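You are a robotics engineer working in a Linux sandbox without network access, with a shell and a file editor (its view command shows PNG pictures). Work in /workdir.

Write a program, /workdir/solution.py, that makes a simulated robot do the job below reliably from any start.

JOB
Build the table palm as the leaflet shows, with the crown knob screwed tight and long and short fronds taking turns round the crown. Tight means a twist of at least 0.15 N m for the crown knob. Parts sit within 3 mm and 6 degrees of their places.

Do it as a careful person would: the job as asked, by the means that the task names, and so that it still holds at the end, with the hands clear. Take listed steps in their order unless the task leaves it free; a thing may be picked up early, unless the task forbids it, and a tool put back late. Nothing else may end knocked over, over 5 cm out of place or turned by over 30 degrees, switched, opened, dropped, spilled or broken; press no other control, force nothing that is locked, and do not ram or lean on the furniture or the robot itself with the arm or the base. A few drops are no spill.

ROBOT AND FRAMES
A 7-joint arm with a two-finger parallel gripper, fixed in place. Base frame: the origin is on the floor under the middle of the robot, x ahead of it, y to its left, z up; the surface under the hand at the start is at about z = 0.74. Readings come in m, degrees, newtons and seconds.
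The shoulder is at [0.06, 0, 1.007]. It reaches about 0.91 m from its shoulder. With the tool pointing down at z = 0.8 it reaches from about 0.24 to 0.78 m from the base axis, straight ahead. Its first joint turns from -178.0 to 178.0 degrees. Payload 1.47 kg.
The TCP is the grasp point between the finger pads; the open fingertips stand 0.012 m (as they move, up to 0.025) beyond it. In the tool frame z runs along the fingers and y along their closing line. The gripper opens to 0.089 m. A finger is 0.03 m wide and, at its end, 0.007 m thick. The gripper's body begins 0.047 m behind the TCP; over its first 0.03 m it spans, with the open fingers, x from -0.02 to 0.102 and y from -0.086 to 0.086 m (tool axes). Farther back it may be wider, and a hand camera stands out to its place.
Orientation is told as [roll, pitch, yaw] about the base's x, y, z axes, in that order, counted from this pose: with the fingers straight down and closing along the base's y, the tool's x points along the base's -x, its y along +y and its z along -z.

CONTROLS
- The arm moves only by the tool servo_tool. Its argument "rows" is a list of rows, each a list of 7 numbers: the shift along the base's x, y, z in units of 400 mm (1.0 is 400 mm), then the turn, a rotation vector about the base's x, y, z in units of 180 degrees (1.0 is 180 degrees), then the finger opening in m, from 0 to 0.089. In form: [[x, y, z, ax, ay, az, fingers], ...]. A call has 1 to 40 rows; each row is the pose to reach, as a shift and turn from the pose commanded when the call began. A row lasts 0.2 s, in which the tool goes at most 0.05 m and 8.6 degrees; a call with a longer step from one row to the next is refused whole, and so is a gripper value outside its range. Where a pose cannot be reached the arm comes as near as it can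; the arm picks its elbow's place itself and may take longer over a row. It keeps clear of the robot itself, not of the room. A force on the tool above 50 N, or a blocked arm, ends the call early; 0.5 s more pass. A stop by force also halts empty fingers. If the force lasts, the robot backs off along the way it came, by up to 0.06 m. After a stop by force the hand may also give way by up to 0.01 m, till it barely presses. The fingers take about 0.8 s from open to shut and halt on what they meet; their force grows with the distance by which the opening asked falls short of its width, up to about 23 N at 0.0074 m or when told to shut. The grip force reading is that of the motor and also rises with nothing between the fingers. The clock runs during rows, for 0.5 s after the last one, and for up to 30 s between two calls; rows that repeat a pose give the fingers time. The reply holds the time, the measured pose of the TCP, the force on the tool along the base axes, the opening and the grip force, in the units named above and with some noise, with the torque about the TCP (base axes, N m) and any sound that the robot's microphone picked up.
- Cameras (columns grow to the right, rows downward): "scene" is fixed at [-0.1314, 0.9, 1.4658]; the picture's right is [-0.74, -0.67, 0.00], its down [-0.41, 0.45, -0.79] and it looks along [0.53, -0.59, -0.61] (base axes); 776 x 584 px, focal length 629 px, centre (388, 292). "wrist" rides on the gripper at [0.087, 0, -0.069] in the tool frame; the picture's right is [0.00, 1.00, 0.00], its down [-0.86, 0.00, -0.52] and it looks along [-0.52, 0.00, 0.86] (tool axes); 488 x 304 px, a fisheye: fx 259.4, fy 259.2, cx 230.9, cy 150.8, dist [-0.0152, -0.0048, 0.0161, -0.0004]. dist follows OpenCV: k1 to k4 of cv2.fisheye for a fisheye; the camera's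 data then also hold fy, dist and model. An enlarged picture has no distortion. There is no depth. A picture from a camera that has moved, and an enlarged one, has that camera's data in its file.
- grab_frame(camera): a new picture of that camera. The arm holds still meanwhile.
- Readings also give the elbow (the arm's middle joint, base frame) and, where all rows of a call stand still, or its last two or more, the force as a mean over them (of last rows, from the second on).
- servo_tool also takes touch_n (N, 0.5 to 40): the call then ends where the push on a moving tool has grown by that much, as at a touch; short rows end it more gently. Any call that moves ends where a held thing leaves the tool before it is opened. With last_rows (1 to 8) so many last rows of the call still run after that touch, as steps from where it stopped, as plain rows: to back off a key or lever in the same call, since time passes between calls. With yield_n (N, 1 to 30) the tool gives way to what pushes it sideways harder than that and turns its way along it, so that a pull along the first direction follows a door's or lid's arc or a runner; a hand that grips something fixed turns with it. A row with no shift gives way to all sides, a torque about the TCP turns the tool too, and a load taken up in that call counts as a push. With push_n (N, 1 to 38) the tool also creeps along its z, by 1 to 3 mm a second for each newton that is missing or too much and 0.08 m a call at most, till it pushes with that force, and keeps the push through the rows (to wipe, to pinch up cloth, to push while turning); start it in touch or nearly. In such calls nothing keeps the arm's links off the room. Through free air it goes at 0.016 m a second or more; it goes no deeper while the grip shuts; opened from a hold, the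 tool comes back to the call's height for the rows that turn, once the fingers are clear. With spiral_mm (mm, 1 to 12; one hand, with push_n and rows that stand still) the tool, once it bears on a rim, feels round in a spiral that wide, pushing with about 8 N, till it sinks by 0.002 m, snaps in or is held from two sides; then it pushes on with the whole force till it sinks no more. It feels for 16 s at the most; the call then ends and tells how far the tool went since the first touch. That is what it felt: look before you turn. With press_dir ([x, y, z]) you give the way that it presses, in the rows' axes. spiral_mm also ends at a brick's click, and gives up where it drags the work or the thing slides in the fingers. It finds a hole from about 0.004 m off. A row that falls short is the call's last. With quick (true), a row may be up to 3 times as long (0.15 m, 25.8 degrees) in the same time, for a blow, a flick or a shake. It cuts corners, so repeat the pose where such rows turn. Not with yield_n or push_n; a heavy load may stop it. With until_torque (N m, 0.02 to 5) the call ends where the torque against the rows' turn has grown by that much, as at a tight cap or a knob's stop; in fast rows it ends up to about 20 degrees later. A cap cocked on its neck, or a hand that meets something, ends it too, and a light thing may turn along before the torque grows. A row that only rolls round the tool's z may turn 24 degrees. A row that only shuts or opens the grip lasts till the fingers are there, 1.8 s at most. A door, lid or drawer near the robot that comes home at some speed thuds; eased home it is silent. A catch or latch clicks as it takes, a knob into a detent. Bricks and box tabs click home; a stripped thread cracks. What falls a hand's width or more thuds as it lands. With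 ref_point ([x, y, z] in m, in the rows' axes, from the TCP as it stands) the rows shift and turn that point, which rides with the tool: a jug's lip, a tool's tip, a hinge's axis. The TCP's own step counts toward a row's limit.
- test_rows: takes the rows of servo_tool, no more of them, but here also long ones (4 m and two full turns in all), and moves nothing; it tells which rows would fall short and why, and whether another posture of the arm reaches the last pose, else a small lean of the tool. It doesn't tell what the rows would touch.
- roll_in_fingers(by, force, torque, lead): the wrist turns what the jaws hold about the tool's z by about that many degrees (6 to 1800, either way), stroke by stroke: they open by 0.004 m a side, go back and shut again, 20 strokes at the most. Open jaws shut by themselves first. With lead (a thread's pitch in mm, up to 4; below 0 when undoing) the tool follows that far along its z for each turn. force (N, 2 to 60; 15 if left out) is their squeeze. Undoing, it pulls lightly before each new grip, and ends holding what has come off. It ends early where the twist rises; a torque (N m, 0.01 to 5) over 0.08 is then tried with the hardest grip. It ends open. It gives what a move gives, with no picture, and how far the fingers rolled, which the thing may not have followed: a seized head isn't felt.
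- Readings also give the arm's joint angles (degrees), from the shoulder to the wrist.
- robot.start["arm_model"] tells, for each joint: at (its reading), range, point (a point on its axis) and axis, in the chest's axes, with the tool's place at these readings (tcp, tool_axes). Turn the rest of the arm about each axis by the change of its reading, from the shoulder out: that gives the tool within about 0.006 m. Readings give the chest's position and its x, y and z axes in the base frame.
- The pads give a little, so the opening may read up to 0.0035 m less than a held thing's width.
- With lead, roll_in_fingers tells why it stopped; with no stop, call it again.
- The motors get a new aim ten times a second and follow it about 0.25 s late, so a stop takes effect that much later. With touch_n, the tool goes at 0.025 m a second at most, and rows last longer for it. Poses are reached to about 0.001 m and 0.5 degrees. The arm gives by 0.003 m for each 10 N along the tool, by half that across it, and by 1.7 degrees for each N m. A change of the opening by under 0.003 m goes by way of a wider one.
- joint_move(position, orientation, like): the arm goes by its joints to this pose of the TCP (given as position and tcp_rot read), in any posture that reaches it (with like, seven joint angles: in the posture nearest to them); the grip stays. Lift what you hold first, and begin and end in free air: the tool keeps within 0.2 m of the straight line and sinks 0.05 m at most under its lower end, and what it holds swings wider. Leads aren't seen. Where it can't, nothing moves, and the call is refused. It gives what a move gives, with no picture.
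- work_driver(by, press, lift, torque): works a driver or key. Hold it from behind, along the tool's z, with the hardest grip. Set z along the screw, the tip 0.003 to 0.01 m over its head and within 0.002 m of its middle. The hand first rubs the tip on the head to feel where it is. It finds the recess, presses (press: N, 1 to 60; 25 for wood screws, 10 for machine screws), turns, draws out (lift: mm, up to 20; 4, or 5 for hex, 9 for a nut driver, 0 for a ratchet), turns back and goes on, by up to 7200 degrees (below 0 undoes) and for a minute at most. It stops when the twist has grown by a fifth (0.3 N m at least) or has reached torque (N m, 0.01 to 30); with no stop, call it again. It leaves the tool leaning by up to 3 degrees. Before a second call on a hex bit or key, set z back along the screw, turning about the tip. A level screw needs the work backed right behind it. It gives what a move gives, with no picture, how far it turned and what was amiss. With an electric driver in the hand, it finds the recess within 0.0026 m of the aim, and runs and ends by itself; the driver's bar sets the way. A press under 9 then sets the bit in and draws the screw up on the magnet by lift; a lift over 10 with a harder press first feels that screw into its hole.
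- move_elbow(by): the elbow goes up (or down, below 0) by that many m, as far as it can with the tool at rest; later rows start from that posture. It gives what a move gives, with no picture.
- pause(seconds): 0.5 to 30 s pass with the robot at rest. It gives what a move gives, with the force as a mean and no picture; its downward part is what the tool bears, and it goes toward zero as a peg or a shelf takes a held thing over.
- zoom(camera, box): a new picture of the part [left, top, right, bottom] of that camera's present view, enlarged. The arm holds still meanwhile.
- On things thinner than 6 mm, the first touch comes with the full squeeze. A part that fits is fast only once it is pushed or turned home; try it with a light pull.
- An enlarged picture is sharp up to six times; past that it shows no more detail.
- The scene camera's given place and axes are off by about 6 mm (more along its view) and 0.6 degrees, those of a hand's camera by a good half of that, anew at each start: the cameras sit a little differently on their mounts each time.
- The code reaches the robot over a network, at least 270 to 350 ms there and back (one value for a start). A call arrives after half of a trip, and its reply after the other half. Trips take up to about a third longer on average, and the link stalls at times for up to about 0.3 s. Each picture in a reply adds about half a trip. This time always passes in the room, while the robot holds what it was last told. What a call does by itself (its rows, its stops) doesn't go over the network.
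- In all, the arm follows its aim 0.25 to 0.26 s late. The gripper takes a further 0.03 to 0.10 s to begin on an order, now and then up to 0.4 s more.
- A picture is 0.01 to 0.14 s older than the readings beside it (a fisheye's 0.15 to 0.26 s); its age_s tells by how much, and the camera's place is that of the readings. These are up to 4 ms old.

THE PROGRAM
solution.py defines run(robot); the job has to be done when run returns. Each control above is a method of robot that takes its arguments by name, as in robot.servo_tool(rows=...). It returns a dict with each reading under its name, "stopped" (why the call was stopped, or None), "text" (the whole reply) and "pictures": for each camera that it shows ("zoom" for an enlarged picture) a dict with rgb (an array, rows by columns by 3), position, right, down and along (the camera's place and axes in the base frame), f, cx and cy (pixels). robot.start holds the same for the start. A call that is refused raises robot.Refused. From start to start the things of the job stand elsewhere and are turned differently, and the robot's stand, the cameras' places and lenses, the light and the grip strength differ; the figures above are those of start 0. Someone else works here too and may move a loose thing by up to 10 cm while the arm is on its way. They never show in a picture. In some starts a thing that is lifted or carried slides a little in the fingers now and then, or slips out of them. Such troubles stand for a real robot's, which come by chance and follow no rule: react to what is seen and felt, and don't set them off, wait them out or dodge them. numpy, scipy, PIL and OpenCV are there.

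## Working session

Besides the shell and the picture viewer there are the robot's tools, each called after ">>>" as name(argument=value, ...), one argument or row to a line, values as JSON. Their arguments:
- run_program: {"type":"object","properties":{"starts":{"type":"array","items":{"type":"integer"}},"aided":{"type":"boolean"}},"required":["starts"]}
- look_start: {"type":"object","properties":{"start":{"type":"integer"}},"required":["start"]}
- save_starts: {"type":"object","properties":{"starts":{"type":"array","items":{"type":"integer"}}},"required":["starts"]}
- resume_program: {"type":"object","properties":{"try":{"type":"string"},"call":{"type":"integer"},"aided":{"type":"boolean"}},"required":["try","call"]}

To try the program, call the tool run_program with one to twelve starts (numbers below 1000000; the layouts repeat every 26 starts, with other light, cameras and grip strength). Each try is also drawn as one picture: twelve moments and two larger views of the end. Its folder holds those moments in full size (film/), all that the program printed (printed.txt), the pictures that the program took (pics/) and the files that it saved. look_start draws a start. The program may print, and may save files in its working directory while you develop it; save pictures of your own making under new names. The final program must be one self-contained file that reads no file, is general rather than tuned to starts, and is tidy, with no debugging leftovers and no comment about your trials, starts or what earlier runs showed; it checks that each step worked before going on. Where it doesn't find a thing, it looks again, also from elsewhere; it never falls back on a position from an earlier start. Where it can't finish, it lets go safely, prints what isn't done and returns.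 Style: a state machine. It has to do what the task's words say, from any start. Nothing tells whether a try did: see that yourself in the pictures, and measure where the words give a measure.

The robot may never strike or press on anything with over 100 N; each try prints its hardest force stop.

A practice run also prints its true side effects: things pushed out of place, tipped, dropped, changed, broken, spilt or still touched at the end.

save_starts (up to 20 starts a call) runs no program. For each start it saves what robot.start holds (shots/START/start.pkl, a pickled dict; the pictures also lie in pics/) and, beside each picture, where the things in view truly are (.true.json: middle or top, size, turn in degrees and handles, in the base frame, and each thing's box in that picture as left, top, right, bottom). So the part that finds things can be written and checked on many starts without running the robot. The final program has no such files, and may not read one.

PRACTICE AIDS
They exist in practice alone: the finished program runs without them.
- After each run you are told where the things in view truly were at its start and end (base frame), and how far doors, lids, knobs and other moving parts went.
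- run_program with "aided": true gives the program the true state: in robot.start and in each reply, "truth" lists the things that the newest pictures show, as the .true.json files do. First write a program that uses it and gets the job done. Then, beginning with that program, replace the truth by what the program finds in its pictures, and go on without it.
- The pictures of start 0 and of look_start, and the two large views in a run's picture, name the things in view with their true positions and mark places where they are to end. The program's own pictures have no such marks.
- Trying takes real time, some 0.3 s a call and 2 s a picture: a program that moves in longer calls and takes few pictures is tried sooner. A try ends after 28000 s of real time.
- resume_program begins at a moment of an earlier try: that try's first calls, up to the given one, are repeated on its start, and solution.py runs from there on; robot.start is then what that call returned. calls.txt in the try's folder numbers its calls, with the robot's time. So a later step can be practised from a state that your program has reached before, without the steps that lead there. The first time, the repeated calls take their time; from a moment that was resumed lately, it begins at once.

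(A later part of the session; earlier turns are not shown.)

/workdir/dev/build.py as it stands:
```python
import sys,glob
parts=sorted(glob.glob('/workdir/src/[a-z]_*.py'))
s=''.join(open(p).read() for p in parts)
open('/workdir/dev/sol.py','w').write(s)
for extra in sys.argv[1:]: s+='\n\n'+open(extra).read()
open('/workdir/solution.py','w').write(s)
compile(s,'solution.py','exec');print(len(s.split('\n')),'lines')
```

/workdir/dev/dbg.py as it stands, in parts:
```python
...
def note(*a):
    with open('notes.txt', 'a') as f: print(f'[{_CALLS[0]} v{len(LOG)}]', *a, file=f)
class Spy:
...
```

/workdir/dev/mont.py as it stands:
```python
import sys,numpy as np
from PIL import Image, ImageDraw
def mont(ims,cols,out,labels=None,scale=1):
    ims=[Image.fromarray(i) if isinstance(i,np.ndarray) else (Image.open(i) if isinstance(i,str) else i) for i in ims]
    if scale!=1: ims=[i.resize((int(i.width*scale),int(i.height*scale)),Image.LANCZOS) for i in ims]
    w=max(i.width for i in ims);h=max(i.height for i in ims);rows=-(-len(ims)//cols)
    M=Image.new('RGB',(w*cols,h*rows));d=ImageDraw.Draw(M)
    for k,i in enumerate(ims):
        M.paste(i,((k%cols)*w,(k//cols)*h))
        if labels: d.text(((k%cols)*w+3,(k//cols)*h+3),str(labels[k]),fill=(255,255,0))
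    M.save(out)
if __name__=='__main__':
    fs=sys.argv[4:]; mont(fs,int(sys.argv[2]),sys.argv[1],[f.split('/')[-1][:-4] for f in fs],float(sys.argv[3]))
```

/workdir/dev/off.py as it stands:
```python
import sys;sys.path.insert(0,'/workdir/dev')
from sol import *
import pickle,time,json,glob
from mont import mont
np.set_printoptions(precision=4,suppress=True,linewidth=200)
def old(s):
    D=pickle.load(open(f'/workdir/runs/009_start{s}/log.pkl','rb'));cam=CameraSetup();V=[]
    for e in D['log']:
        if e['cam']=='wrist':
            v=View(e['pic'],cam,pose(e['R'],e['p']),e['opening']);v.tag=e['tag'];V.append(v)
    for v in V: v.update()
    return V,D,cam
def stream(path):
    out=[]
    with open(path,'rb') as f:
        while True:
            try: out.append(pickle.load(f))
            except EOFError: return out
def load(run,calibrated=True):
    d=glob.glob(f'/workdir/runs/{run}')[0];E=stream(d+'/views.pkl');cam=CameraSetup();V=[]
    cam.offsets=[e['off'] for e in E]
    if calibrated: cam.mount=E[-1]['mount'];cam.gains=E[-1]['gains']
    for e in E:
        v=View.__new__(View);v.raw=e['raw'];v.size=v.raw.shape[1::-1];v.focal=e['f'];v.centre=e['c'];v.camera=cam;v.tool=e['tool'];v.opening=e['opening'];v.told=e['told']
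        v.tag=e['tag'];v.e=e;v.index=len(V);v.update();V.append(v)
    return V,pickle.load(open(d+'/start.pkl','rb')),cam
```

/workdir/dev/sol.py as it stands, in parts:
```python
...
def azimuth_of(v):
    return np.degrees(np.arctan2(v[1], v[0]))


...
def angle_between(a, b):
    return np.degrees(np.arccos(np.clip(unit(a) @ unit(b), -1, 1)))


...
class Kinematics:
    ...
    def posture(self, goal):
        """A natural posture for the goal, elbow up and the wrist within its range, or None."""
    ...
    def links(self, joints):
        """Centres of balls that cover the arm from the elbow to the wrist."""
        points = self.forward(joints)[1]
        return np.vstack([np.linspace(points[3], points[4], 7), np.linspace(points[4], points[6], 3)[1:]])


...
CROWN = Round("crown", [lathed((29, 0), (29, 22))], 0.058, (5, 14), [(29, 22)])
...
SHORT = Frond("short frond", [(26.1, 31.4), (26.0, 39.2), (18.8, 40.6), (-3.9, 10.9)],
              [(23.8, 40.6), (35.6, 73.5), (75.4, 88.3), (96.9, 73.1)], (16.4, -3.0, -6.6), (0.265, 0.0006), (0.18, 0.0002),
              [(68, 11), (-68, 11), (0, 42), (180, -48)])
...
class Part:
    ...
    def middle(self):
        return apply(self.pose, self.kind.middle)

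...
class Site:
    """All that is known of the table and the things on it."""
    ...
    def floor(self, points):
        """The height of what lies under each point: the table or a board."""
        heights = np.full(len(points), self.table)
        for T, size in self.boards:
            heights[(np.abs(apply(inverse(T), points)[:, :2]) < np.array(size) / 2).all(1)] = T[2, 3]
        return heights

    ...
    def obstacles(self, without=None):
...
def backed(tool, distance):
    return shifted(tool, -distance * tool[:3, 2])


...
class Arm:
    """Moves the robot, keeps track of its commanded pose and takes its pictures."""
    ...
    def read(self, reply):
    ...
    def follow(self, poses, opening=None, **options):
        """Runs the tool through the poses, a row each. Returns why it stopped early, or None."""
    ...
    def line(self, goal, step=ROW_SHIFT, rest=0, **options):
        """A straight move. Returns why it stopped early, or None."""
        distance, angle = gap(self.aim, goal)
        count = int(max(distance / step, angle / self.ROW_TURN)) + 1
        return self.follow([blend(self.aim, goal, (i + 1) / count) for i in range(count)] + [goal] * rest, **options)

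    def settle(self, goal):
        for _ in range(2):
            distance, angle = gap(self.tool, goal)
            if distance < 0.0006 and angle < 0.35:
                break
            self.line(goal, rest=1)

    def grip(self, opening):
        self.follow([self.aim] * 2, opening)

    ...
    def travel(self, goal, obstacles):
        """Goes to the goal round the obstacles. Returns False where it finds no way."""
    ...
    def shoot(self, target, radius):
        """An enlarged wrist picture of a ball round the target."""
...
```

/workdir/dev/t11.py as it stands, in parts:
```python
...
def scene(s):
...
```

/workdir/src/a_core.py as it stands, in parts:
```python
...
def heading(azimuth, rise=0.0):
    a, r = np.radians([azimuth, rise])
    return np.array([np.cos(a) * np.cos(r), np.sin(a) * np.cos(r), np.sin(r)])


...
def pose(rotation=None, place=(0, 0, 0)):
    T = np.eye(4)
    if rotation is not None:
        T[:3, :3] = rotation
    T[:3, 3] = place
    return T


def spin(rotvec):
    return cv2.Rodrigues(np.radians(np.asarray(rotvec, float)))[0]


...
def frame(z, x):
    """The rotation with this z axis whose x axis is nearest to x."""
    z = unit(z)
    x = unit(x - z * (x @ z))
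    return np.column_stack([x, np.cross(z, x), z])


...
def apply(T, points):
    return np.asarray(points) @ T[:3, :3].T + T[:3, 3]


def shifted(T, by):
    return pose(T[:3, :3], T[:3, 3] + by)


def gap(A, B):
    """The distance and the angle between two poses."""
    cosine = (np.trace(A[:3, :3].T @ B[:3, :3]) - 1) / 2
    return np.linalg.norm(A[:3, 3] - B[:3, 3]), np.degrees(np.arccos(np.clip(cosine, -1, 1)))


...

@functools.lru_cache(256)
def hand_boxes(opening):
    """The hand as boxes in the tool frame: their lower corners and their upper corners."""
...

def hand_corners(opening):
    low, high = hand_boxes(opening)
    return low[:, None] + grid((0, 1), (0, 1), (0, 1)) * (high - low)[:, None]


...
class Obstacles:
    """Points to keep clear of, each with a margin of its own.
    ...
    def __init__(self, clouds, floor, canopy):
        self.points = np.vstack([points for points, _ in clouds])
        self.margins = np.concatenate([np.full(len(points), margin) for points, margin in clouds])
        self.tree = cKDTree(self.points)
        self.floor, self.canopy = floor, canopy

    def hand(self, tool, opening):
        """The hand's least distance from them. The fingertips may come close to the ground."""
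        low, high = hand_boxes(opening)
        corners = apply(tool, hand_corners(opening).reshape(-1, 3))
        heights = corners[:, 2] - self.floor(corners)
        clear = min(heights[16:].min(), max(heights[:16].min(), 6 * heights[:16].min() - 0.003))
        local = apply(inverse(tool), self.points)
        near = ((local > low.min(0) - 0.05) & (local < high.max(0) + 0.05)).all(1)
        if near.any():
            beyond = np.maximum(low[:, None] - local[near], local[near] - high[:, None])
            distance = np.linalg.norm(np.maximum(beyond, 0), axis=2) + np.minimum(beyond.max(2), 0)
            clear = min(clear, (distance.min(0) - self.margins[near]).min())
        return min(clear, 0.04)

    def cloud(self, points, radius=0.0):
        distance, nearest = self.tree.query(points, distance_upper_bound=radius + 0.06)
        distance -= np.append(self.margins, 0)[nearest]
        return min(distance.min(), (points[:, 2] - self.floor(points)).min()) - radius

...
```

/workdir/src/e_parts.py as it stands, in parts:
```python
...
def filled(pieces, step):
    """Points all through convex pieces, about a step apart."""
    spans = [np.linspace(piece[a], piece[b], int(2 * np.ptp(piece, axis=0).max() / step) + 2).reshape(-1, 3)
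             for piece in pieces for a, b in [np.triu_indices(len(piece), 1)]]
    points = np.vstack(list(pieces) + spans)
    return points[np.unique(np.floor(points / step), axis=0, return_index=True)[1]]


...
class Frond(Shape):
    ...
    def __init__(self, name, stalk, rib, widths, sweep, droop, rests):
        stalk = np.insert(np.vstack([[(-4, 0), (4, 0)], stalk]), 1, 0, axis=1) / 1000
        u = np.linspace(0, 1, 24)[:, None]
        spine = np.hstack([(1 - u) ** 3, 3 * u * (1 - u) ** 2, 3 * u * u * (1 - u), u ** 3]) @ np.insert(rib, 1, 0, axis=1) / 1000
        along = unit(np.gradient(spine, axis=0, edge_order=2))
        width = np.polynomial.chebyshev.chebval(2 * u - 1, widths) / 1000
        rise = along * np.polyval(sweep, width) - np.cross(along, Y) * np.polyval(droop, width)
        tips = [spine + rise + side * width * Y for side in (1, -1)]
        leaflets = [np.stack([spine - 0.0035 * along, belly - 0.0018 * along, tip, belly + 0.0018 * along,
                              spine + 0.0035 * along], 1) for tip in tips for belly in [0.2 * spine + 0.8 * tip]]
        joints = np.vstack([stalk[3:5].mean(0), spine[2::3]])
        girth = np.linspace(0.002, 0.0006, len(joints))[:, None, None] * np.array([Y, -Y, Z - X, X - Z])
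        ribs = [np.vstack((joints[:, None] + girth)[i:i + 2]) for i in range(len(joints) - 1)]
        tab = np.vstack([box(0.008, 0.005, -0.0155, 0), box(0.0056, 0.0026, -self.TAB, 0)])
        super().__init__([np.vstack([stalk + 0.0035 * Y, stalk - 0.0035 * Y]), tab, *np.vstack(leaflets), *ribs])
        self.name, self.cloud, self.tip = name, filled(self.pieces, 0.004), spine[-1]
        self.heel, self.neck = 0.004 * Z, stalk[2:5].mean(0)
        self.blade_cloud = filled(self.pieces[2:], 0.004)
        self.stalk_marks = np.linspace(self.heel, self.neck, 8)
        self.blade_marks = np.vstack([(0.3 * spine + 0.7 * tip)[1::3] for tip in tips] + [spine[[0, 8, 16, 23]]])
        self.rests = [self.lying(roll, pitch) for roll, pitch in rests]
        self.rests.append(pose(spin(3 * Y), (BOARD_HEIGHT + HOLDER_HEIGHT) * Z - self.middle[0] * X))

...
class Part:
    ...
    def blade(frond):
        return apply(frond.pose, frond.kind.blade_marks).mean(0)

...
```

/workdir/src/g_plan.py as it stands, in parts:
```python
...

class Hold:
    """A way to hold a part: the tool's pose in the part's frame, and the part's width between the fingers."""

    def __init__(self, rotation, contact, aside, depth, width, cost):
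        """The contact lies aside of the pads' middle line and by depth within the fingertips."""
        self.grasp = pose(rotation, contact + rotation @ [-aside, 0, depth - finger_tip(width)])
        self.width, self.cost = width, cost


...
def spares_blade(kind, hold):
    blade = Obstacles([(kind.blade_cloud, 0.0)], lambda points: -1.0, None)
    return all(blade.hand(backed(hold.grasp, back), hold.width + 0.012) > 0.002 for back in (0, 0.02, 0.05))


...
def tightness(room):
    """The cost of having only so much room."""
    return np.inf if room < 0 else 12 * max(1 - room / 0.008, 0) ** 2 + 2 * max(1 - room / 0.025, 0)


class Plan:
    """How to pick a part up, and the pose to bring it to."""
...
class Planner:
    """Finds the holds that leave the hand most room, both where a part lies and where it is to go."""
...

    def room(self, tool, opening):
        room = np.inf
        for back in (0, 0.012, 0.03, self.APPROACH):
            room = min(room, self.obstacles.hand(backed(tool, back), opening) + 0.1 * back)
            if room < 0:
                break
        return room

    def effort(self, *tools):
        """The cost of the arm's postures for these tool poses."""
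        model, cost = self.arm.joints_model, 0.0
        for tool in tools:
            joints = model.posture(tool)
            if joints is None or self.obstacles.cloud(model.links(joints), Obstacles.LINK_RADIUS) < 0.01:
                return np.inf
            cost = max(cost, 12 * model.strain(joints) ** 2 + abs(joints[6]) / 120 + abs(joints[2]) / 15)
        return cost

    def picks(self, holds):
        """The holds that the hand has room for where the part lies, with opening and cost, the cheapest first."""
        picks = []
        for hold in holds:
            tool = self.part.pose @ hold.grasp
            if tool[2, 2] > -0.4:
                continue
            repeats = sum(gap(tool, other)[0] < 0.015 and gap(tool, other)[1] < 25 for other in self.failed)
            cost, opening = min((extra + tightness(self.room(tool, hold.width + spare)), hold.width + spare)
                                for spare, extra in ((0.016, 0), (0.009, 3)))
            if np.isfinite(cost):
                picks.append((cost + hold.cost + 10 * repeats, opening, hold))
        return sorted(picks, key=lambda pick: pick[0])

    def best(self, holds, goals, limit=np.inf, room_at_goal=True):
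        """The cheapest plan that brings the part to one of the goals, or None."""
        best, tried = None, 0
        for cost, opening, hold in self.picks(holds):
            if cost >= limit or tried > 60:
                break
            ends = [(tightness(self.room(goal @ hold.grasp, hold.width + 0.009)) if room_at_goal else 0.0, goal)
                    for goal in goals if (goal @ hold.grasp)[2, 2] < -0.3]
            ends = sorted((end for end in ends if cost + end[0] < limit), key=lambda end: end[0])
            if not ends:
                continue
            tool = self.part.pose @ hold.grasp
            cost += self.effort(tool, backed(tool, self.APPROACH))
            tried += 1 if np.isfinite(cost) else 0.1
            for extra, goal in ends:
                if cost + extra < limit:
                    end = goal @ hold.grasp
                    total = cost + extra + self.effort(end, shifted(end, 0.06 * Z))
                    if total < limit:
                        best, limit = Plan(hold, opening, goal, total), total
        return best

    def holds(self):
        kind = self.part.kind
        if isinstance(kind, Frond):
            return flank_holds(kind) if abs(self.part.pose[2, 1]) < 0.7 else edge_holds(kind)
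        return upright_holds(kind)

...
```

```bash
cd /workdir; grep -n "def run" -A70 runs/008_start0/solution.py | cut -c1-220 | head -90; cut -c1-260 runs/008_start0/out.txt | head -40
```

```text
125:def run(robot):
126-    if 'position' not in robot.start: robot.start.update(robot.pause(seconds=0.5))
127-    robot.start['pictures']={'wrist':robot.grab_frame(camera='wrist')['pictures']['wrist'],'scene':robot.grab_frame(camera='scene')['pictures']['scene']}
128-    a=B(robot);F=open('out.txt','w')
129-    def P(*x): print(*x,file=F,flush=True)
130-    Rz=lambda d:Rot.from_euler('z',d,degrees=True).as_matrix()
131-    Ry=lambda d:Rot.from_euler('y',d,degrees=True).as_matrix()
132-    G=np.diag([1.,-1,-1])
133-    ex=Rz(-2)[:,0];ey=Rz(-2)[:,1]
134-    h0=np.array([0.344,0.025,0.764])-0.061*ex-0.0005*ey+[-0.00014,0.00084,0]
135-    h1=np.array([0.466,-0.11,0.764])-0.048*ex-0.0007*ey+[-0.00014,0.00084,0]
136-    ctr=np.array([0.5665,0.1746,0.950])+[-0.00014,0.00084,0]
137-    for nm,h,ang in (('long',h0,2.5),('long',h0-0.13*ey,92.5),('short',h1,47.5),('short',h0-0.065*ey,-42.5)):
138-        gp=np.array([0.018 if nm=='long' else 0.010,0,0.030])
139-        Rf=Rz(-2)@Ry(3);pf=h+0.0005*ex
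140-        p=pf+Rf@gp;R=Rf@G
141-        a.g=0.022;goto(a,p+[0,0,0.08],R);a.go(p+[0,0,0.03],R);a.go(p,R,step=0.01,hold=1)
142-        d=a.go(a.cp,g=0,hold=2);P(nm,short(d))
143-        gt=a.R.T@(pf-a.p);gR=a.R.T@Rf;P('inhand',gt*1000)
144-        d=a.go(a.cp+[0,0,0.025],step=0.006,hold=2);P(short(d))
145-        a.go([a.cp[0],a.cp[1],1.08],hold=1)
146-        a.zoomat('wrist',a.p+a.R@[0.055,0,0],0.065,nm)
147-        Rs=Rz(ang);ps=ctr+Rs[:,0]*0.02035
148-        R=Rs@gR.T;p=ps-R@gt
149-        goto(a,p+[0,0,0.09],R);a.go(p+[0,0,0.03],R);
150-        for dz in (0.021,0.019):
151-            d=a.go(p+[0,0,dz],R,hold=2);P(dz,np.round((a.p-p)*1000,1),short(d))
152-        for dz in (0.016,0.013,0.008,0.003,0.0,-0.002):
153-            d=a.go(p+[0,0,dz],R,step=0.002,hold=2,touch_n=10);P(dz,np.round((a.p-p)*1000,1),short(d))
154-            if d['stopped']: break
155-        a.zoomat('scene',ctr,0.05,'in')
156-        d=a.go(a.cp,g=0.018,hold=2);P(short(d))
157-        a.go(a.cp+[0,0,0.09],step=0.02)
158-        a.zoomat('scene',ctr,0.13,'after')
159-    a.save()
long time=263.8 position=[0.3022, 0.0273, 0.794] tcp_rot=[-0.1, -2.9, 178.1] mean force=[-0.12, -0.12, -0.03] moment=[0.02, 0.01, 0.01] opening=0.0081
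inhand [-17.27339411   0.52631295  30.91262944]
time=266.0 position=[0.3035, 0.0269, 0.8185] tcp_rot=[-0.1, -2.9, 178.1] mean force=[0.05, -0.47, 0.28] moment=[0.02, 0.02, -0.01] opening=0.0081
0.021 [-0.7  0.8 21.7] time=274.3 position=[0.6032, 0.1784, 1.0026] tcp_rot=[0.0, -0.2, -177.6] mean force=[-0.13, -0.09, -0.1] moment=[0.03, -0.01, 0.03] opening=0.0081
0.019 [-0.7  0.5 19.3] time=275.7 position=[0.6032, 0.1781, 1.0002] tcp_rot=[-0.3, 0.2, -177.6] mean force=[0.32, 0.37, -0.07] moment=[0.02, 0.01, -0.01] opening=0.0081
0.016 [ 0.2 -0.3 15.9] time=277.4 position=[0.6041, 0.1773, 0.9968] tcp_rot=[-0.3, 0.2, -177.6] mean force=[0.04, 0.42, -0.16] moment=[0.04, 0.01, -0.01] opening=0.0081
0.013 [-0.5 -0.9 13.2] time=278.9 position=[0.6034, 0.1767, 0.9941] tcp_rot=[-0.1, 0.0, -177.3] mean force=[0.05, 0.01, -0.07] moment=[-0.02, 0.02, 0.02] opening=0.0081
0.008 [ 0.5 -0.1  7.8] time=280.8 position=[0.6044, 0.1775, 0.9887] tcp_rot=[-0.1, 0.0, -177.3] mean force=[-0.09, -0.02, -0.28] moment=[0.02, 0.03, 0.0] opening=0.0081
0.003 [-0.9  0.3  2. ] time=282.6 position=[0.603, 0.1779, 0.9829] tcp_rot=[-0.1, 0.0, -177.3] mean force=[-0.22, -0.03, 0.07] moment=[0.01, 0.03, 0.02] opening=0.0081
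0.0 [-0.5  0.2 -0.3] time=284.2 position=[0.6034, 0.1778, 0.9806] tcp_rot=[-0.1, 0.0, -177.3] mean force=[0.25, 0.12, 0.09] moment=[-0.02, 0.0, 0.0] opening=0.0081
-0.002 [ 0.1  0.1 -1.9] time=285.6 position=[0.604, 0.1777, 0.979] tcp_rot=[-0.1, 0.1, -177.3] mean force=[0.6, -0.07, 1.04] moment=[-0.02, 0.0, 0.02] opening=0.0081
time=287.7 position=[0.6037, 0.1778, 0.9786] tcp_rot=[0.0, 0.1, -177.3] mean force=[0.26, 0.06, 0.2] moment=[0.03, 0.0, 0.01] opening=0.0177 heard=thud
long time=299.2 position=[0.299, -0.102, 0.7931] tcp_rot=[0.2, -3.0, 178.1] mean force=[-0.01, -0.7, 0.14] moment=[-0.03, -0.01, -0.03] opening=0.0079
inhand [-18.58032951   1.03202864  30.11747501]
time=301.4 position=[0.2992, -0.102, 0.8175] tcp_rot=[0.2, -3.0, 178.1] mean force=[0.17, 0.13, -0.07] moment=[0.0, 0.02, 0.02] opening=0.0079
0.021 [-0.3 -0.3 21.4] time=310.6 position=[0.5632, 0.214, 1.0015] tcp_rot=[-0.1, 0.0, -87.6] mean force=[0.12, 0.22, 0.28] moment=[-0.03, 0.02, -0.01] opening=0.0079
0.019 [ 0.5  0.3 19. ] time=312.1 position=[0.564, 0.2146, 0.9991] tcp_rot=[0.0, 0.0, -87.1] mean force=[-0.05, 0.04, -0.2] moment=[0.0, 0.01, 0.02] opening=0.0079
0.016 [-0.3  0.8 16.5] time=313.7 position=[0.5632, 0.2151, 0.9966] tcp_rot=[0.0, 0.0, -87.1] mean force=[0.43, -0.13, -0.06] moment=[-0.03, 0.0, 0.01] opening=0.0079
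0.013 [-0.8  0.4 14.5] time=315.3 position=[0.5627, 0.2147, 0.9946] tcp_rot=[0.3, -0.1, -87.5] mean force=[0.03, 0.1, -0.29] moment=[-0.01, 0.0, 0.0] opening=0.0079
0.008 [-0.6  0.9  7.9] time=317.1 position=[0.5629, 0.2152, 0.988] tcp_rot=[0.3, -0.1, -87.5] mean force=[0.11, -0.03, -0.31] moment=[-0.03, 0.01, -0.02] opening=0.0079
0.003 [-0.1  0.2  3.5] time=318.9 position=[0.5634, 0.2145, 0.9836] tcp_rot=[0.3, -0.1, -87.5] mean force=[-0.15, -0.63, -0.29] moment=[-0.03, 0.03, -0.02] opening=0.0079
0.0 [ 0.8 -0.6  1. ] time=320.6 position=[0.5643, 0.2137, 0.9811] tcp_rot=[0.3, -0.1, -87.5] mean force=[-0.18, 0.06, 0.24] moment=[-0.01, -0.02, 0.01] opening=0.0079
-0.002 [ 0.5 -0.5 -2.2] time=322.2 position=[0.564, 0.2138, 0.9779] tcp_rot=[0.3, 0.0, -87.5] mean force=[0.26, 0.45, -0.35] moment=[0.02, 0.01, -0.02] opening=0.0079
time=324.4 position=[0.5643, 0.2139, 0.9772] tcp_rot=[0.3, 0.0, -87.5] mean force=[-0.33, 0.05, 0.05] moment=[-0.01, 0.01, 0.0] opening=0.0179 heard=thud
short time=334.8 position=[0.4304, -0.1079, 0.7927] tcp_rot=[0.0, -3.3, 177.7] mean force=[-1.9, 0.09, 0.34] moment=[0.05, 0.1, 0.01] opening=0.008
inhand [-10.34167593   0.78461026  29.34396619]
time=337.0 position=[0.4312, -0.1073, 0.8192] tcp_rot=[0.0, -3.1, 177.7] mean force=[-0.21, -0.07, -0.11] moment=[0.01, 0.02, 0.01] opening=0.008
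0.021 [ 0.6 -1.6 21.8] time=345.2 position=[0.5873, 0.1971, 1.0011] tcp_rot=[0.0, -0.2, -132.8] mean force=[0.22, 0.06, -0.63] moment=[0.03, 0.01, 0.02] opening=0.008
0.019 [ 0.2 -0.5 19.2] time=346.7 position=[0.5869, 0.1982, 0.9985] tcp_rot=[0.0, -0.2, -132.8] mean force=[0.03, 0.17, -0.36] moment=[0.0, -0.03, 0.0] opening=0.008
0.016 [ 0.5  0.9 15.6] time=348.3 position=[0.5872, 0.1996, 0.9949] tcp_rot=[0.0, -0.2, -132.8] mean force=[0.15, -0.04, -0.19] moment=[0.01, -0.01, 0.01] opening=0.008
0.013 [ 1.   0.2 13.5] time=349.9 position=[0.5877, 0.1989, 0.9928] tcp_rot=[0.0, -0.2, -132.8] mean force=[-0.05, 0.26, -0.13] moment=[0.0, -0.01, -0.01] opening=0.008
0.008 [0.4 0.8 6.9] time=351.8 position=[0.5871, 0.1995, 0.9862] tcp_rot=[0.0, -0.2, -132.8] mean force=[0.2, -0.03, -0.31] moment=[0.01, -0.02, 0.02] opening=0.008
0.003 [ 0.9 -0.2  3.2] time=353.6 position=[0.5876, 0.1985, 0.9825] tcp_rot=[0.0, -0.2, -132.8] mean force=[0.14, -0.07, -0.07] moment=[0.0, -0.01, -0.04] opening=0.008
0.0 [ 1.  -0.1 -0.6] time=355.2 position=[0.5877, 0.1986, 0.9787] tcp_rot=[0.0, -0.2, -132.8] mean force=[0.01, -0.31, -0.1] moment=[0.01, -0.01, -0.03] opening=0.008
-0.002 [ 1.1 -0.2 -1.5] time=356.6 position=[0.5878, 0.1985, 0.9778] tcp_rot=[0.0, -0.1, -132.8] mean force=[0.11, 0.53, 0.5] moment=[-0.02, 0.01, 0.02] opening=0.008
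time=358.6 position=[0.5876, 0.1983, 0.9773] tcp_rot=[0.0, -0.7, -132.8] mean force=[-0.1, -0.05, 0.3] moment=[-0.01, -0.01, 0.01] opening=0.0179
short time=370.0 position=[0.2919, -0.0377, 0.7921] tcp_rot=[0.1, -2.9, 178.0] mean force=[-0.13, -0.05, 0.2] moment=[-0.02, 0.0, -0.05] opening=0.0079
inhand [-9.35368796  0.1353951  28.61014948]
time=372.2 position=[0.2926, -0.038, 0.818] tcp_rot=[0.1, -2.9, 178.0] mean force=[-0.27, -0.34, -0.27] moment=[-0.04, 0.03, -0.02] opening=0.0079
0.021 [-0.1 -0.6 21.3] time=380.7 position=[0.5882, 0.1549, 0.9999] tcp_rot=[0.0, 0.0, 137.4] mean force=[0.23, -0.11, 0.02] moment=[0.03, -0.03, 0.0] opening=0.0079
```

```bash
cd /workdir; python - <<'E'
p='src/a_core.py'; s=open(p).read()
a=s.index('    def hand(self, tool, opening):'); b=s.index('    def cloud(self, points')
s=s[:a]+'''    def within(self, centre, radius):
        near = np.linalg.norm(self.points - centre, axis=1) < radius
        return Obstacles([(self.points[near], self.margins[near]), (centre[None] - Z, 0.0)], self.floor, self.canopy)

    def hand(self, tool, opening, sweep=0.0):
        """The least distance of the hand, as it comes so far along its fingers. Its tips may go close to the ground."""
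        corners = apply(tool, hand_corners(opening).reshape(-1, 3))
        heights = corners[:, 2] - self.floor(corners)
        clear = min(heights[16:].min(), max(heights[:16].min(), 6 * heights[:16].min() - 0.003), 0.03)
        x, y, z = np.float32(tool[:3, :3].T @ (self.points - tool[:3, 3]).T)
        y = np.abs(y)
        near = (z < 0.055) & (z > -0.29) & (y < 0.11) & (x < 0.135) & (x > -0.09) & ((z < -0.015) | (np.abs(x) < 0.045))
        if clear > 0 and near.any():
            low, high = hand_boxes(opening)
            low, high = np.float32(low - sweep * Z)[high[:, 1] > 0], np.float32(high)[high[:, 1] > 0]
            beyond = [np.maximum(low[:, [i]] - v[near], v[near] - high[:, [i]]) for i, v in enumerate((x, y, z))]
            distance = np.sqrt(sum(np.maximum(b, 0) ** 2 for b in beyond)) + np.minimum(np.maximum.reduce(beyond), 0)
            clear = min(clear, (distance.min(0) - self.margins[near]).min())
        return clear

'''+s[b:]
s=s.replace('np.full(len(points), margin) for','np.zeros(len(points)) + margin for')
s=s.replace('def hand_corners(opening):','@functools.lru_cache(256)\ndef hand_corners(opening):')
open(p,'w').write(s)
E
cat > dev/x_probe.py <<'E'
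def run(robot):
    robot = Spy(robot); arm = Arm(robot); site = Site(0.74, arm.joints_model.shoulder)
    site.pot = pose(None, [0.567, 0.175, 0.778]); obs = site.obstacles()
    ex, ey = heading(-2), heading(88)
    h0 = np.array([0.344,0.025,0.764])-0.061*ex-0.0005*ey+[-0.00014,0.00084,0]
    h1 = np.array([0.466,-0.11,0.764])-0.048*ex-0.0007*ey+[-0.00014,0.00084,0]
    for name, h, tests in (('short', h1, [(6,30,0),(10,30,0),(13,30,0),(16,30,0),(20,30,0),(25,30,0),(30,30,0),(10,60,0),(10,65,0),(20,65,0),(15,72,0)]),
                           ('long', h0, [(18,30,0),(22,30,0),(26,30,0),(30,30,0),(35,30,0),(25,52,0),(25,57,0)])):
        F = pose(spin(-2*Z) @ spin(3*Y), h + 0.0005*ex)
        for x, z, lean in tests:
            tool = F @ pose(frame(heading(0, lean-90), heading(0, lean)), [x/1000, 0, z/1000])
            arm.grip(0.05 if x > 12 and name == 'short' or x > 20 else 0.03)
            if gap(arm.tool, tool)[0] > 0.06: arm.travel(backed(tool, 0.09), obs)
            s = arm.line(tool, step=0.01, touch_n=3); arm.settle(tool)
            arm.follow([arm.aim]*3, 0.0)
            note(name, x, z, s, arm.width, (F[:3,:3].T @ arm.force).round(1), arm.reply['moment'])
            v = arm.shoot(apply(F, [0.025,0,0.03]), 0.035)
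        arm.grip(0.05); arm.line(shifted(arm.aim, 0.1*Z))
E
python dev/build.py dev/dbg.py dev/x_probe.py
```

```text
1554 lines
```

>>> run_program(
  starts=[0],
  aided=true,
)

```text
start 0: the program ran to its end; ended at 208 s after 125 calls; force stops 1, the hardest at 69 N; side effects: none; picture: runs/012_start0/film.png
truly, at the start (base frame, m): weighted palm pot middle [0.567, 0.175, 0.851], turned 162.0 degrees; trunk foot middle [0.361, 0.423, 0.761], turned 94.0 degrees; trunk section middle [0.446, 0.347, 0.761], turned -179.0 degrees; trunk section middle [0.557, 0.385, 0.753], turned 161.0 degrees; trunk section middle [0.318, 0.33, 0.761], turned -145.0 degrees; trunk section middle [0.243, 0.602, 0.753], turned -34.0 degrees; coconut ring middle [0.382, 0.206, 0.748], turned -93.0 degrees; slotted crown middle [0.275, 0.434, 0.757], turned 73.0 degrees; long frond middle [0.344, 0.025, 0.775], turned -2.0 degrees; short frond middle [0.292, 0.142, 0.75], turned -153.0 degrees; long frond middle [0.339, -0.105, 0.775], turned -2.0 degrees; short frond middle [0.329, -0.039, 0.794], turned -2.0 degrees; long frond middle [0.503, -0.313, 0.768], turned 157.0 degrees; short frond middle [0.412, -0.31, 0.752], turned -167.0 degrees; long frond middle [0.336, -0.17, 0.775], turned -2.0 degrees; short frond middle [0.466, -0.11, 0.794], turned -2.0 degrees
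truly, at the end (base frame, m): weighted palm pot middle [0.567, 0.175, 0.851], turned 162.0 degrees; trunk foot middle [0.361, 0.423, 0.761], turned 94.0 degrees; trunk section middle [0.446, 0.347, 0.761], turned -179.0 degrees; trunk section middle [0.557, 0.385, 0.753], turned 161.0 degrees; trunk section middle [0.318, 0.33, 0.761], turned -145.0 degrees; trunk section middle [0.243, 0.602, 0.753], turned -34.0 degrees; coconut ring middle [0.382, 0.206, 0.748], turned -93.0 degrees; slotted crown middle [0.275, 0.434, 0.757], turned 73.0 degrees; long frond middle [0.342, 0.025, 0.775], turned -2.0 degrees; short frond middle [0.292, 0.142, 0.75], turned -153.0 degrees; long frond middle [0.338, -0.105, 0.775], turned -2.0 degrees; short frond middle [0.328, -0.04, 0.794], turned -2.0 degrees; short frond middle [0.412, -0.31, 0.752], turned -167.0 degrees; long frond middle [0.336, -0.169, 0.775], turned -2.0 degrees; short frond middle [0.441, -0.093, 0.776], turned -23.0 degrees; crown knob middle [0.511, 0.521, 0.755], turned 102.0 degrees
```

```bash
cd /workdir; cat runs/012_start0/notes.txt; grep STOP runs/012_start0/calls.log | cut -c1-420; cd dev; python -c "
from off import *
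V,st,cam=load('012_start0');mont([v.raw for v in V],6,'/workdir/pics/m.png',list(range(len(V))),0.5)"
```

```text
[6 v0] short 6 30 None 0.0082 [-0.1  0.1 -0.3] [-0.01, -0.02, -0.05]
[13 v1] short 10 30 None 0.0082 [-1.4 -0.3 -0.1] [-0.04, 0.0, 0.0]
[20 v2] short 13 30 None 0.0081 [-0.1  0.1  0. ] [-0.01, 0.02, 0.01]
[26 v3] short 16 30 None 0.0078 [-0.7  0.1  0. ] [0.0, -0.05, 0.01]
[31 v4] short 20 30 None 0.0196 [-1.   0.3 -0.1] [0.02, -0.02, -0.03]
[38 v5] short 25 30 None 0.0262 [0.2 0.1 0.2] [0.03, -0.05, 0.01]
[45 v6] short 30 30 None 0.0307 [-0.  -0.1 -0.1] [-0.01, -0.06, 0.02]
[52 v7] short 10 60 stopped in row 2: the held thing left the tool; the commanded pose is now the measured one 0.0149 [-0.2  0.   0.1] [0.03, -0.01, -0.02]
[57 v8] short 10 65 None 0.0002 [-0.   0.  -0.1] [-0.02, 0.04, -0.01]
[64 v9] short 20 65 None 0.0001 [0.  0.1 0. ] [-0.02, 0.01, 0.0]
[71 v10] short 15 72 None 0.0 [-0.2 -0.1  0. ] [-0.01, 0.03, 0.0]
[80 v11] long 18 30 stopped in row 14: the force on the tool changed by as much as was asked; the commanded pose now lies on the row's line, as far along as the tool got 0.0492 [ 2.4  0.2 15.9] [-0.03, -0.27, 0.01]
[87 v12] long 22 30 stopped in row 1: the force on the tool changed by as much as was asked; the commanded pose now lies on the row's line, as far along as the tool got 0.0579 [-2.7  0.3 16.4] [-0.33, -0.24, -0.09]
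[94 v13] long 26 30 stopped in row 1: the force on the tool changed by as much as was asked; the commanded pose now lies on the row's line, as far along as the tool got 0.0573 [-11.5  -1.2  18.2] [-0.4, -0.27, -0.17]
[101 v14] long 30 30 stopped in row 2: the force on the tool changed by as much as was asked; the commanded pose now lies on the row's line, as far along as the tool got 0.0578 [-14.1  -0.6  21. ] [-0.56, -0.26, -0.18]
[108 v15] long 35 30 stopped in row 1: the force on the tool changed by as much as was asked; the commanded pose now lies on the row's line, as far along as the tool got 0.0585 [-25.   -1.4  33.6] [-1.19, -0.5, -0.61]
[115 v16] long 25 52 stopped in row 2: the force on the tool changed by as much as was asked; the commanded pose now lies on the row's line, as far along as the tool got 0.0292 [ 0.1 -0.3  0. ] [-0.05, 0.02, 0.02]
[121 v17] long 25 57 None 0.0292 [ 0.2 -0.1  0.3] [-0.02, 0.02, -0.01]
49  servo_tool {'rows': 4, 'touch_n': 3} t 67.9 [0.4462, -0.1095, 0.7991] [-0.2, -3.0, 178.1] F [0.0, -0.1, -0.3] M [0.05, 0.06, 0.0] w 0.0294 0.0 STOP stopped in row 2: the held thing left the tool; the commanded pose is now the measured one ["joints allow a turn about the tool's z of: [230.0, -160.0]", 'stopped in row 2: the held thing left the tool; the commanded pose is now the measured one']
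77  servo_tool {'rows': 24, 'touch_n': 3} t 108.2 [0.3674, -0.0388, 0.8627] [0.4, -2.9, 177.9] F [-0.5, -0.2, 1.4] M [-0.01, -0.01, 0.01] w 0.0297 0.1 STOP stopped in row 14: the force on the tool changed by as much as was asked; the commanded pose now lies on the row's line, as far along as the tool got ["joints allow a turn about the tool's z of: [180.0, -220.0]", "stopped in row 14: the force on the tool changed b
78  servo_tool {'rows': 4} t 109.6 [0.3653, -0.0088, 0.8566] [1.1, 1.4, 178.2] F [0.7, 0.3, 2.1] M [0.04, -0.03, -0.03] w 0.0302 0.0 STOP stopped in row 3: the force on the tool passed its limit at 69 N (the readings are from after the stop); the commanded pose is now the measured one ["joints allow a turn about the tool's z of: [220.0, -220.0]", 'stops so far: 1, the hardest at 69 N', 'stopped in row 3: the force on
84  servo_tool {'rows': 2, 'touch_n': 3} t 126.5 [0.3087, 0.0282, 0.8064] [-0.3, -2.3, 178.4] F [-0.9, -0.2, 5.0] M [-0.02, -0.09, -0.02] w 0.0521 0.1 STOP stopped in row 1: the force on the tool changed by as much as was asked; the commanded pose now lies on the row's line, as far along as the tool got ["joints allow a turn about the tool's z of: [200.0, -230.0]", 'stops so far: 1, the hardest at 69 N', "stopped in 
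91  servo_tool {'rows': 1, 'touch_n': 3} t 141.0 [0.308, 0.0262, 0.8008] [0.5, -2.5, 177.2] F [-1.9, 0.1, 6.2] M [-0.03, -0.08, -0.01] w 0.055 0.1 STOP stopped in row 1: the force on the tool changed by as much as was asked; the commanded pose now lies on the row's line, as far along as the tool got ["joints allow a turn about the tool's z of: [200.0, -230.0]", 'stops so far: 1, the hardest at 69 N', "stopped in row 
98  servo_tool {'rows': 2, 'touch_n': 3} t 155.0 [0.31, 0.0268, 0.8019] [0.8, -2.0, 177.6] F [-1.2, 0.1, 6.6] M [0.0, -0.07, 0.02] w 0.054 0.0 STOP stopped in row 2: the force on the tool changed by as much as was asked; the commanded pose now lies on the row's line, as far along as the tool got ["joints allow a turn about the tool's z of: [200.0, -230.0]", 'stops so far: 1, the hardest at 69 N', "stopped in row 2: t
105  servo_tool {'rows': 2, 'touch_n': 3} t 173.2 [0.3122, 0.0265, 0.8032] [0.3, -2.4, 177.5] F [0.2, -0.3, 5.6] M [0.0, -0.09, -0.03] w 0.0544 0.6 STOP stopped in row 1: the force on the tool changed by as much as was asked; the commanded pose now lies on the row's line, as far along as the tool got ["joints allow a turn about the tool's z of: [200.0, -230.0]", 'stops so far: 1, the hardest at 69 N', "stopped in row
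112  servo_tool {'rows': 3, 'touch_n': 3} t 190.7 [0.316, 0.0233, 0.7996] [1.4, -2.8, 176.6] F [-7.1, 0.9, 10.6] M [-0.09, -0.23, -0.28] w 0.0564 3.7 STOP stopped in row 2: the force on the tool changed by as much as was asked; the commanded pose now lies on the row's line, as far along as the tool got ["joints allow a turn about the tool's z of: [200.0, -230.0]", 'stops so far: 1, the hardest at 69 N', "stopped in r
113  servo_tool {'rows': 2} t 192.6 [0.3105, 0.0267, 0.8131] [-0.1, -3.4, 178.4] F [-0.4, 0.5, 3.3] M [0.0, 0.0, -0.02] w 0.0507 0.3 STOP stopped in row 2: the held thing left the tool; the commanded pose is now the measured one ["joints allow a turn about the tool's z of: [200.0, -230.0]", 'stops so far: 1, the hardest at 69 N', 'stopped in row 2: the held thing left the tool; the commanded pose is now the measured 
```

View /workdir/pics/m.png

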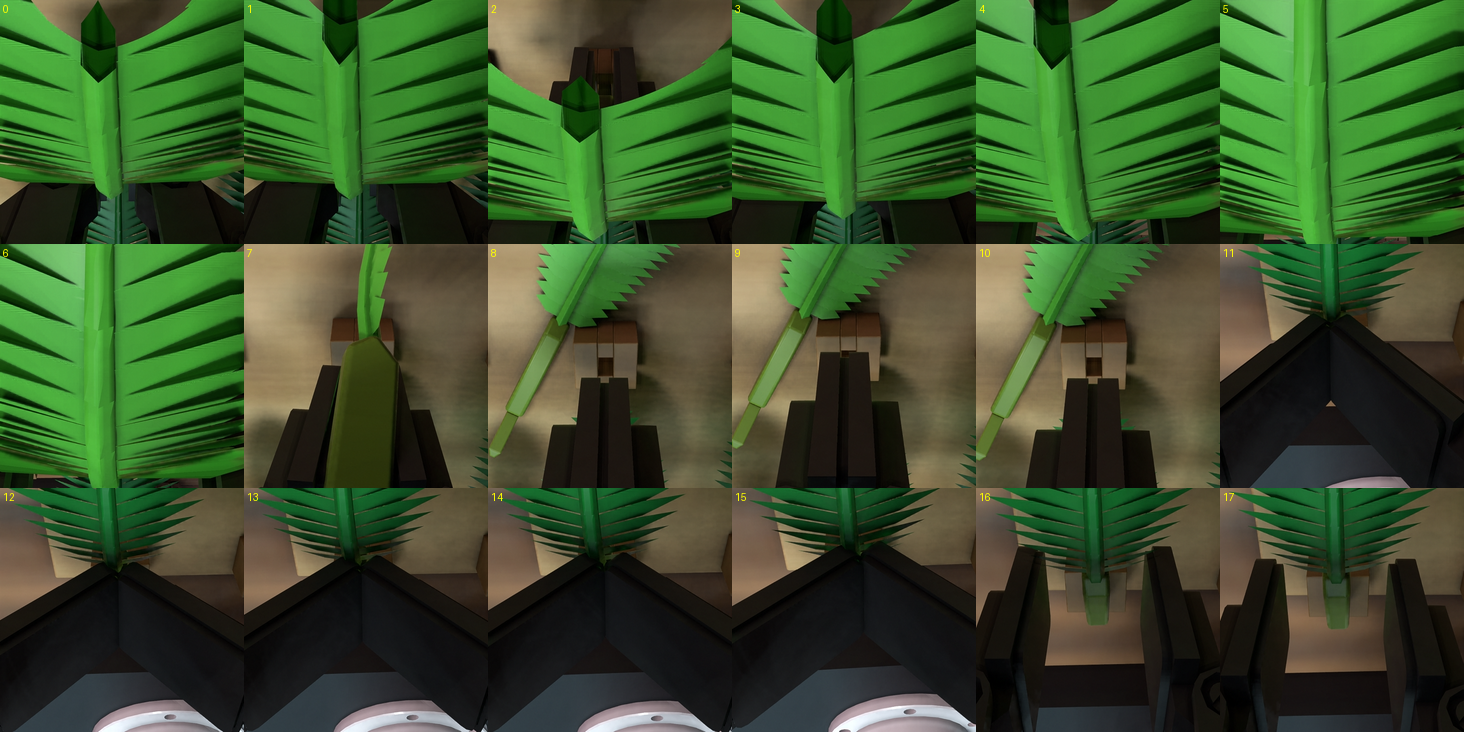

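```bash
cd /workdir; python - <<'E'
p='src/e_parts.py'; s=open(p).read()
s=s.replace("self.blade_cloud = filled(self.pieces[2:], 0.004)","self.blade_cloud = filled([leaflet for side in leaflets for leaflet in side[5:]], 0.004)")
open(p,'w').write(s)
p='src/g_plan.py'; s=open(p).read()
s=s.replace('''    return all(blade.hand(backed(hold.grasp, back), hold.width + 0.012) > 0.002 for back in (0, 0.02, 0.05))''',
'''    return all(blade.hand(hold.grasp, hold.width + spare, Planner.APPROACH) > 0.003 for spare in (0, 0.016))''')
a=s.index('    def room(self, tool, opening):'); b=s.index('    def effort(self')
s=s[:a]+s[b:]
a=s.index('    def picks(self, holds):'); b=s.index('    def holds(self):')
s=s[:a]+'''    def picks(self, holds):
        """The holds that the hand has room for where the part lies, with cost and opening, the cheapest first."""
        around, picks = self.obstacles.within(self.part.middle, 0.3), []
        for hold in holds:
            tool = self.part.pose @ hold.grasp
            if tool[2, 2] > -0.4:
                continue
            cost = hold.cost + 10 * sum(gap(tool, other)[0] < 0.015 and gap(tool, other)[1] < 25 for other in self.failed)
            wide = tightness(around.hand(tool, hold.width + 0.016, self.APPROACH))
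            narrow = np.inf if wide < 3 else 3 + tightness(around.hand(tool, hold.width + 0.009, self.APPROACH))
            if min(wide, narrow) < np.inf:
                picks.append((cost + min(wide, narrow), hold.width + (0.016 if wide <= narrow else 0.009), hold))
        return sorted(picks, key=lambda pick: pick[0])

    def best(self, holds, goals, limit=np.inf):
        """The cheapest plan that brings the part to one of the goals, or None."""
        surroundings = [self.obstacles.within(goal[:3, 3], 0.28) for goal in goals]
        best, tried = None, 0
        for cost, opening, hold in self.picks(holds):
            if cost >= limit or tried > 40:
                break
            ends = [(tightness(around.hand(goal @ hold.grasp, hold.width + RELEASE, self.APPROACH)), goal)
                    for goal, around in zip(goals, surroundings) if (goal @ hold.grasp)[2, 2] < -0.3]
            ends = sorted((end for end in ends if cost + end[0] < limit), key=lambda end: end[0])
            if not ends:
                continue
            tool = self.part.pose @ hold.grasp
            cost += self.effort(tool, backed(tool, self.APPROACH))
            tried += 0.1
            for extra, goal in ends:
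                if cost + extra < limit - 1:
                    end = goal @ hold.grasp
                    total = cost + extra + self.effort(end, shifted(end, 0.06 * Z))
                    tried += 0.1
                    if total < limit:
                        best, limit = Plan(hold, opening, goal, total), total
        return best

'''+s[b:]
s=s.replace('''class Hold:''','''RELEASE = 0.008


class Hold:''',1)
open(p,'w').write(s)
E
python dev/build.py; cd dev; export OMP_NUM_THREADS=1 OPENBLAS_NUM_THREADS=1; (timeout 400 python t11.py 0 1 > a.txt 2>&1 & timeout 400 python t11.py 2 3 > b.txt 2>&1; wait); cat a.txt b.txt
```

```text
1492 lines
0 31s long  r0.54 up-0.9 NONE park NONE move c5 tilt6/6 o16 tip(8,0,17) camin zx-0.3
   long  r0.30 H c9 tilt14/10 o16 tip(14,0,13) camout zx-0.2
   long  r0.32 H c5 tilt24/20 o16 tip(17,0,7) camout zx-0.3
   long  r0.29 H c13 tilt15/10 o16 tip(14,0,13) camout zx-0.2
   short r0.27 up0.4 NONE park NONE move NONE
   short r0.47 up0.3 NONE park c17 tilt25/66 o16 tip(15,-2,25) camout zx-0.3 move c13 tilt18/18 o16 tip(15,-5,25) camin zx-0.1
   short r0.42 H c9 tilt14/10 o16 tip(8,0,19) camout zx-0.2
   short r0.27 H c10 tilt14/10 o16 tip(8,0,19) camout zx-0.2
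1 31s long  r0.39 up1.0 c5 tilt14/0 o16 tip(15,0,9) camin zx0.0
   long  r0.58 up1.0 c5 tilt23/10 o16 tip(19,0,8) camout zx-0.2
   long  r0.41 H c5 tilt5/0 o16 tip(15,0,9) camout zx0.0
   long  r0.44 H c5 tilt25/20 o16 tip(17,0,7) camin zx-0.3
   short r0.52 H c9 tilt6/10 o16 tip(20,0,19) camout zx0.2
   short r0.50 H c9 tilt6/10 o16 tip(20,0,19) camout zx0.2
   short r0.37 H c10 tilt14/10 o16 tip(8,0,19) camout zx-0.2
   short r0.51 H c10 tilt14/10 o16 tip(8,0,19) camout zx-0.2
2 43s crown r0.21 up1.0 NONE park  move c9 tilt30/30 o16
   long  r0.43 up1.0 c4 tilt10/0 o16 tip(15,0,9) camin zx0.0
   long  r0.60 up-1.0 NONE park NONE move c4 tilt11/11 o16 tip(9,0,17) camout zx-0.2
   long  r0.30 H c12 tilt14/10 o16 tip(14,0,13) camout zx-0.2
   long  r0.36 H c5 tilt5/0 o16 tip(15,0,9) camin zx0.0
   short r0.33 up0.3 NONE park c15 tilt37/58 o16 tip(15,-2,24) camout zx-0.4 move c13 tilt37/37 o16 tip(9,-1,16) camout zx-0.4
   short r0.45 H c9 tilt6/10 o16 tip(20,0,19) camout zx0.2
   short r0.47 H c10 tilt15/10 o16 tip(8,0,19) camout zx-0.2
   short r0.32 H c10 tilt15/10 o16 tip(8,0,19) camout zx-0.2
3 23s long  r0.39 H c5 tilt4/0 o16 tip(15,0,9) camout zx0.0
   long  r0.55 H c5 tilt4/0 o16 tip(15,0,9) camout zx0.0
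   long  r0.36 H c5 tilt4/0 o16 tip(15,0,9) camout zx0.0
   long  r0.42 H c5 tilt23/20 o16 tip(22,0,11) camout zx-0.3
   short r0.35 up0.4 NONE park c18 tilt32/66 o16 tip(13,0,22) camout zx-0.3 move c16 tilt32/32 o16 tip(13,0,22) camout zx-0.3
   short r0.51 H c10 tilt14/10 o16 tip(8,0,19) camout zx-0.2
   short r0.36 H c9 tilt14/10 o16 tip(8,0,19) camout zx-0.2
   short r0.49 H c10 tilt6/10 o16 tip(20,0,19) camout zx0.2
```

```bash
cd /workdir/dev; cat > t12.py <<'E'
from t11 import *
site,arm,V,st=scene(2)
part=[p for p in site.loose if p.kind is CROWN][0];P=Planner(arm,site,part,[]);print(part.pose[:3,3])
pk=P.picks(P.holds());print(len(pk))
K=arm.joints_model
for c,o,h in pk[::6]:
    tool=part.pose@h.grasp;j=K.posture(tool)
    print(round(c,1),round(azimuth_of(tool[:3,0])),round(angle_between(tool[:3,2],-Z)),None if j is None else (j.round().astype(int).tolist(),round(P.obstacles.cloud(K.links(j),0.058),3)),round(P.effort(tool,backed(tool,.055)),1))
site,arm,V,st=scene(0)
part=min(site.loose,key=lambda p:np.linalg.norm(p.middle[:2]-[.292,.142]));P=Planner(arm,site,part,[]);print(part.pose, part.cloud[:,2].min())
pk=P.picks(P.holds());print(len(pk),len(P.holds()))
print(apply(part.pose,np.linspace(SHORT.heel,SHORT.neck,5)))
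E
python t12.py
```

```text
[0.241  0.1981 0.7392]
165
0.8 0 0 ([47, -10, 0, 170, 0, 21, 48], np.float64(-0.013)) inf
0.8 180 0 ([47, -10, 0, 170, 0, 21, -132], np.float64(-0.013)) inf
0.8 135 0 ([47, -10, 0, 170, 0, 21, -87], np.float64(-0.013)) inf
1.1 90 0 ([47, -10, 0, 170, 0, 21, -42], np.float64(-0.013)) inf
2.0 0 10 ([40, -13, 8, 174, -25, 13, 71], np.float64(-0.028)) inf
2.0 45 10 None inf
2.0 165 10 ([42, -12, 6, 172, -26, 17, -91], np.float64(-0.02)) inf
2.0 -150 10 ([41, -14, 6, 177, -12, 7, -151], np.float64(-0.038)) inf
2.0 -15 10 ([42, -12, 6, 172, -26, 17, 89], np.float64(-0.02)) inf
2.2 120 10 ([51, -11, -5, 171, 26, 20, -99], np.float64(-0.016)) inf
2.3 75 10 ([56, -13, -8, 176, 18, 9, -44], np.float64(-0.036)) inf
2.3 60 10 None inf
3.2 0 20 ([25, -14, 23, 174, -58, 11, 104], np.float64(-0.027)) inf
3.2 60 20 ([49, 1, 0, 153, -5, 46, -6], np.float64(0.042)) 0.1
3.2 180 20 ([41, -2, -1, 157, 19, 42, -156], np.float64(0.029)) 1.4
3.2 -135 20 None inf
3.2 -15 20 ([41, -12, 11, 171, -52, 20, 116], np.float64(-0.016)) inf
3.3 135 20 ([52, -7, 4, 165, -37, 33, -45], np.float64(0.001)) inf
3.4 75 20 None inf
3.5 105 20 ([58, -13, -13, 172, 55, 18, -113], np.float64(-0.021)) inf
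4.4 0 30 ([18, -16, 37, 173, -81, 15, 134], np.float64(-0.024)) inf
4.4 150 30 ([34, 0, -3, 157, 38, 46, -151], np.float64(0.029)) 1.4
4.4 -120 30 ([85, 11, -34, 144, 1, 57, 169], np.float64(0.101)) inf
4.5 75 30 None inf
5.7 0 40 ([26, -13, 41, 173, -88, 28, 152], np.float64(-0.021)) inf
5.7 -165 40 ([36, 16, 0, 137, 15, 66, -169], np.float64(0.055)) 10.9
5.7 -30 40 ([67, -1, 6, 162, -58, 47, 154], np.float64(0.015)) 1.7
6.0 90 40 None inf
[[-0.8857  0.0165 -0.4639  0.3485]
 [-0.4237 -0.4368  0.7935  0.1368]
 [-0.1895  0.8994  0.3939  0.7453]
 [ 0.      0.      0.      1.    ]] 0.7361493464907964
84 630
[[0.3467 0.14   0.7468]
 [0.3376 0.144  0.749 ]
 [0.3285 0.1481 0.7511]
 [0.3195 0.1521 0.7532]
 [0.3104 0.1562 0.7554]]
```

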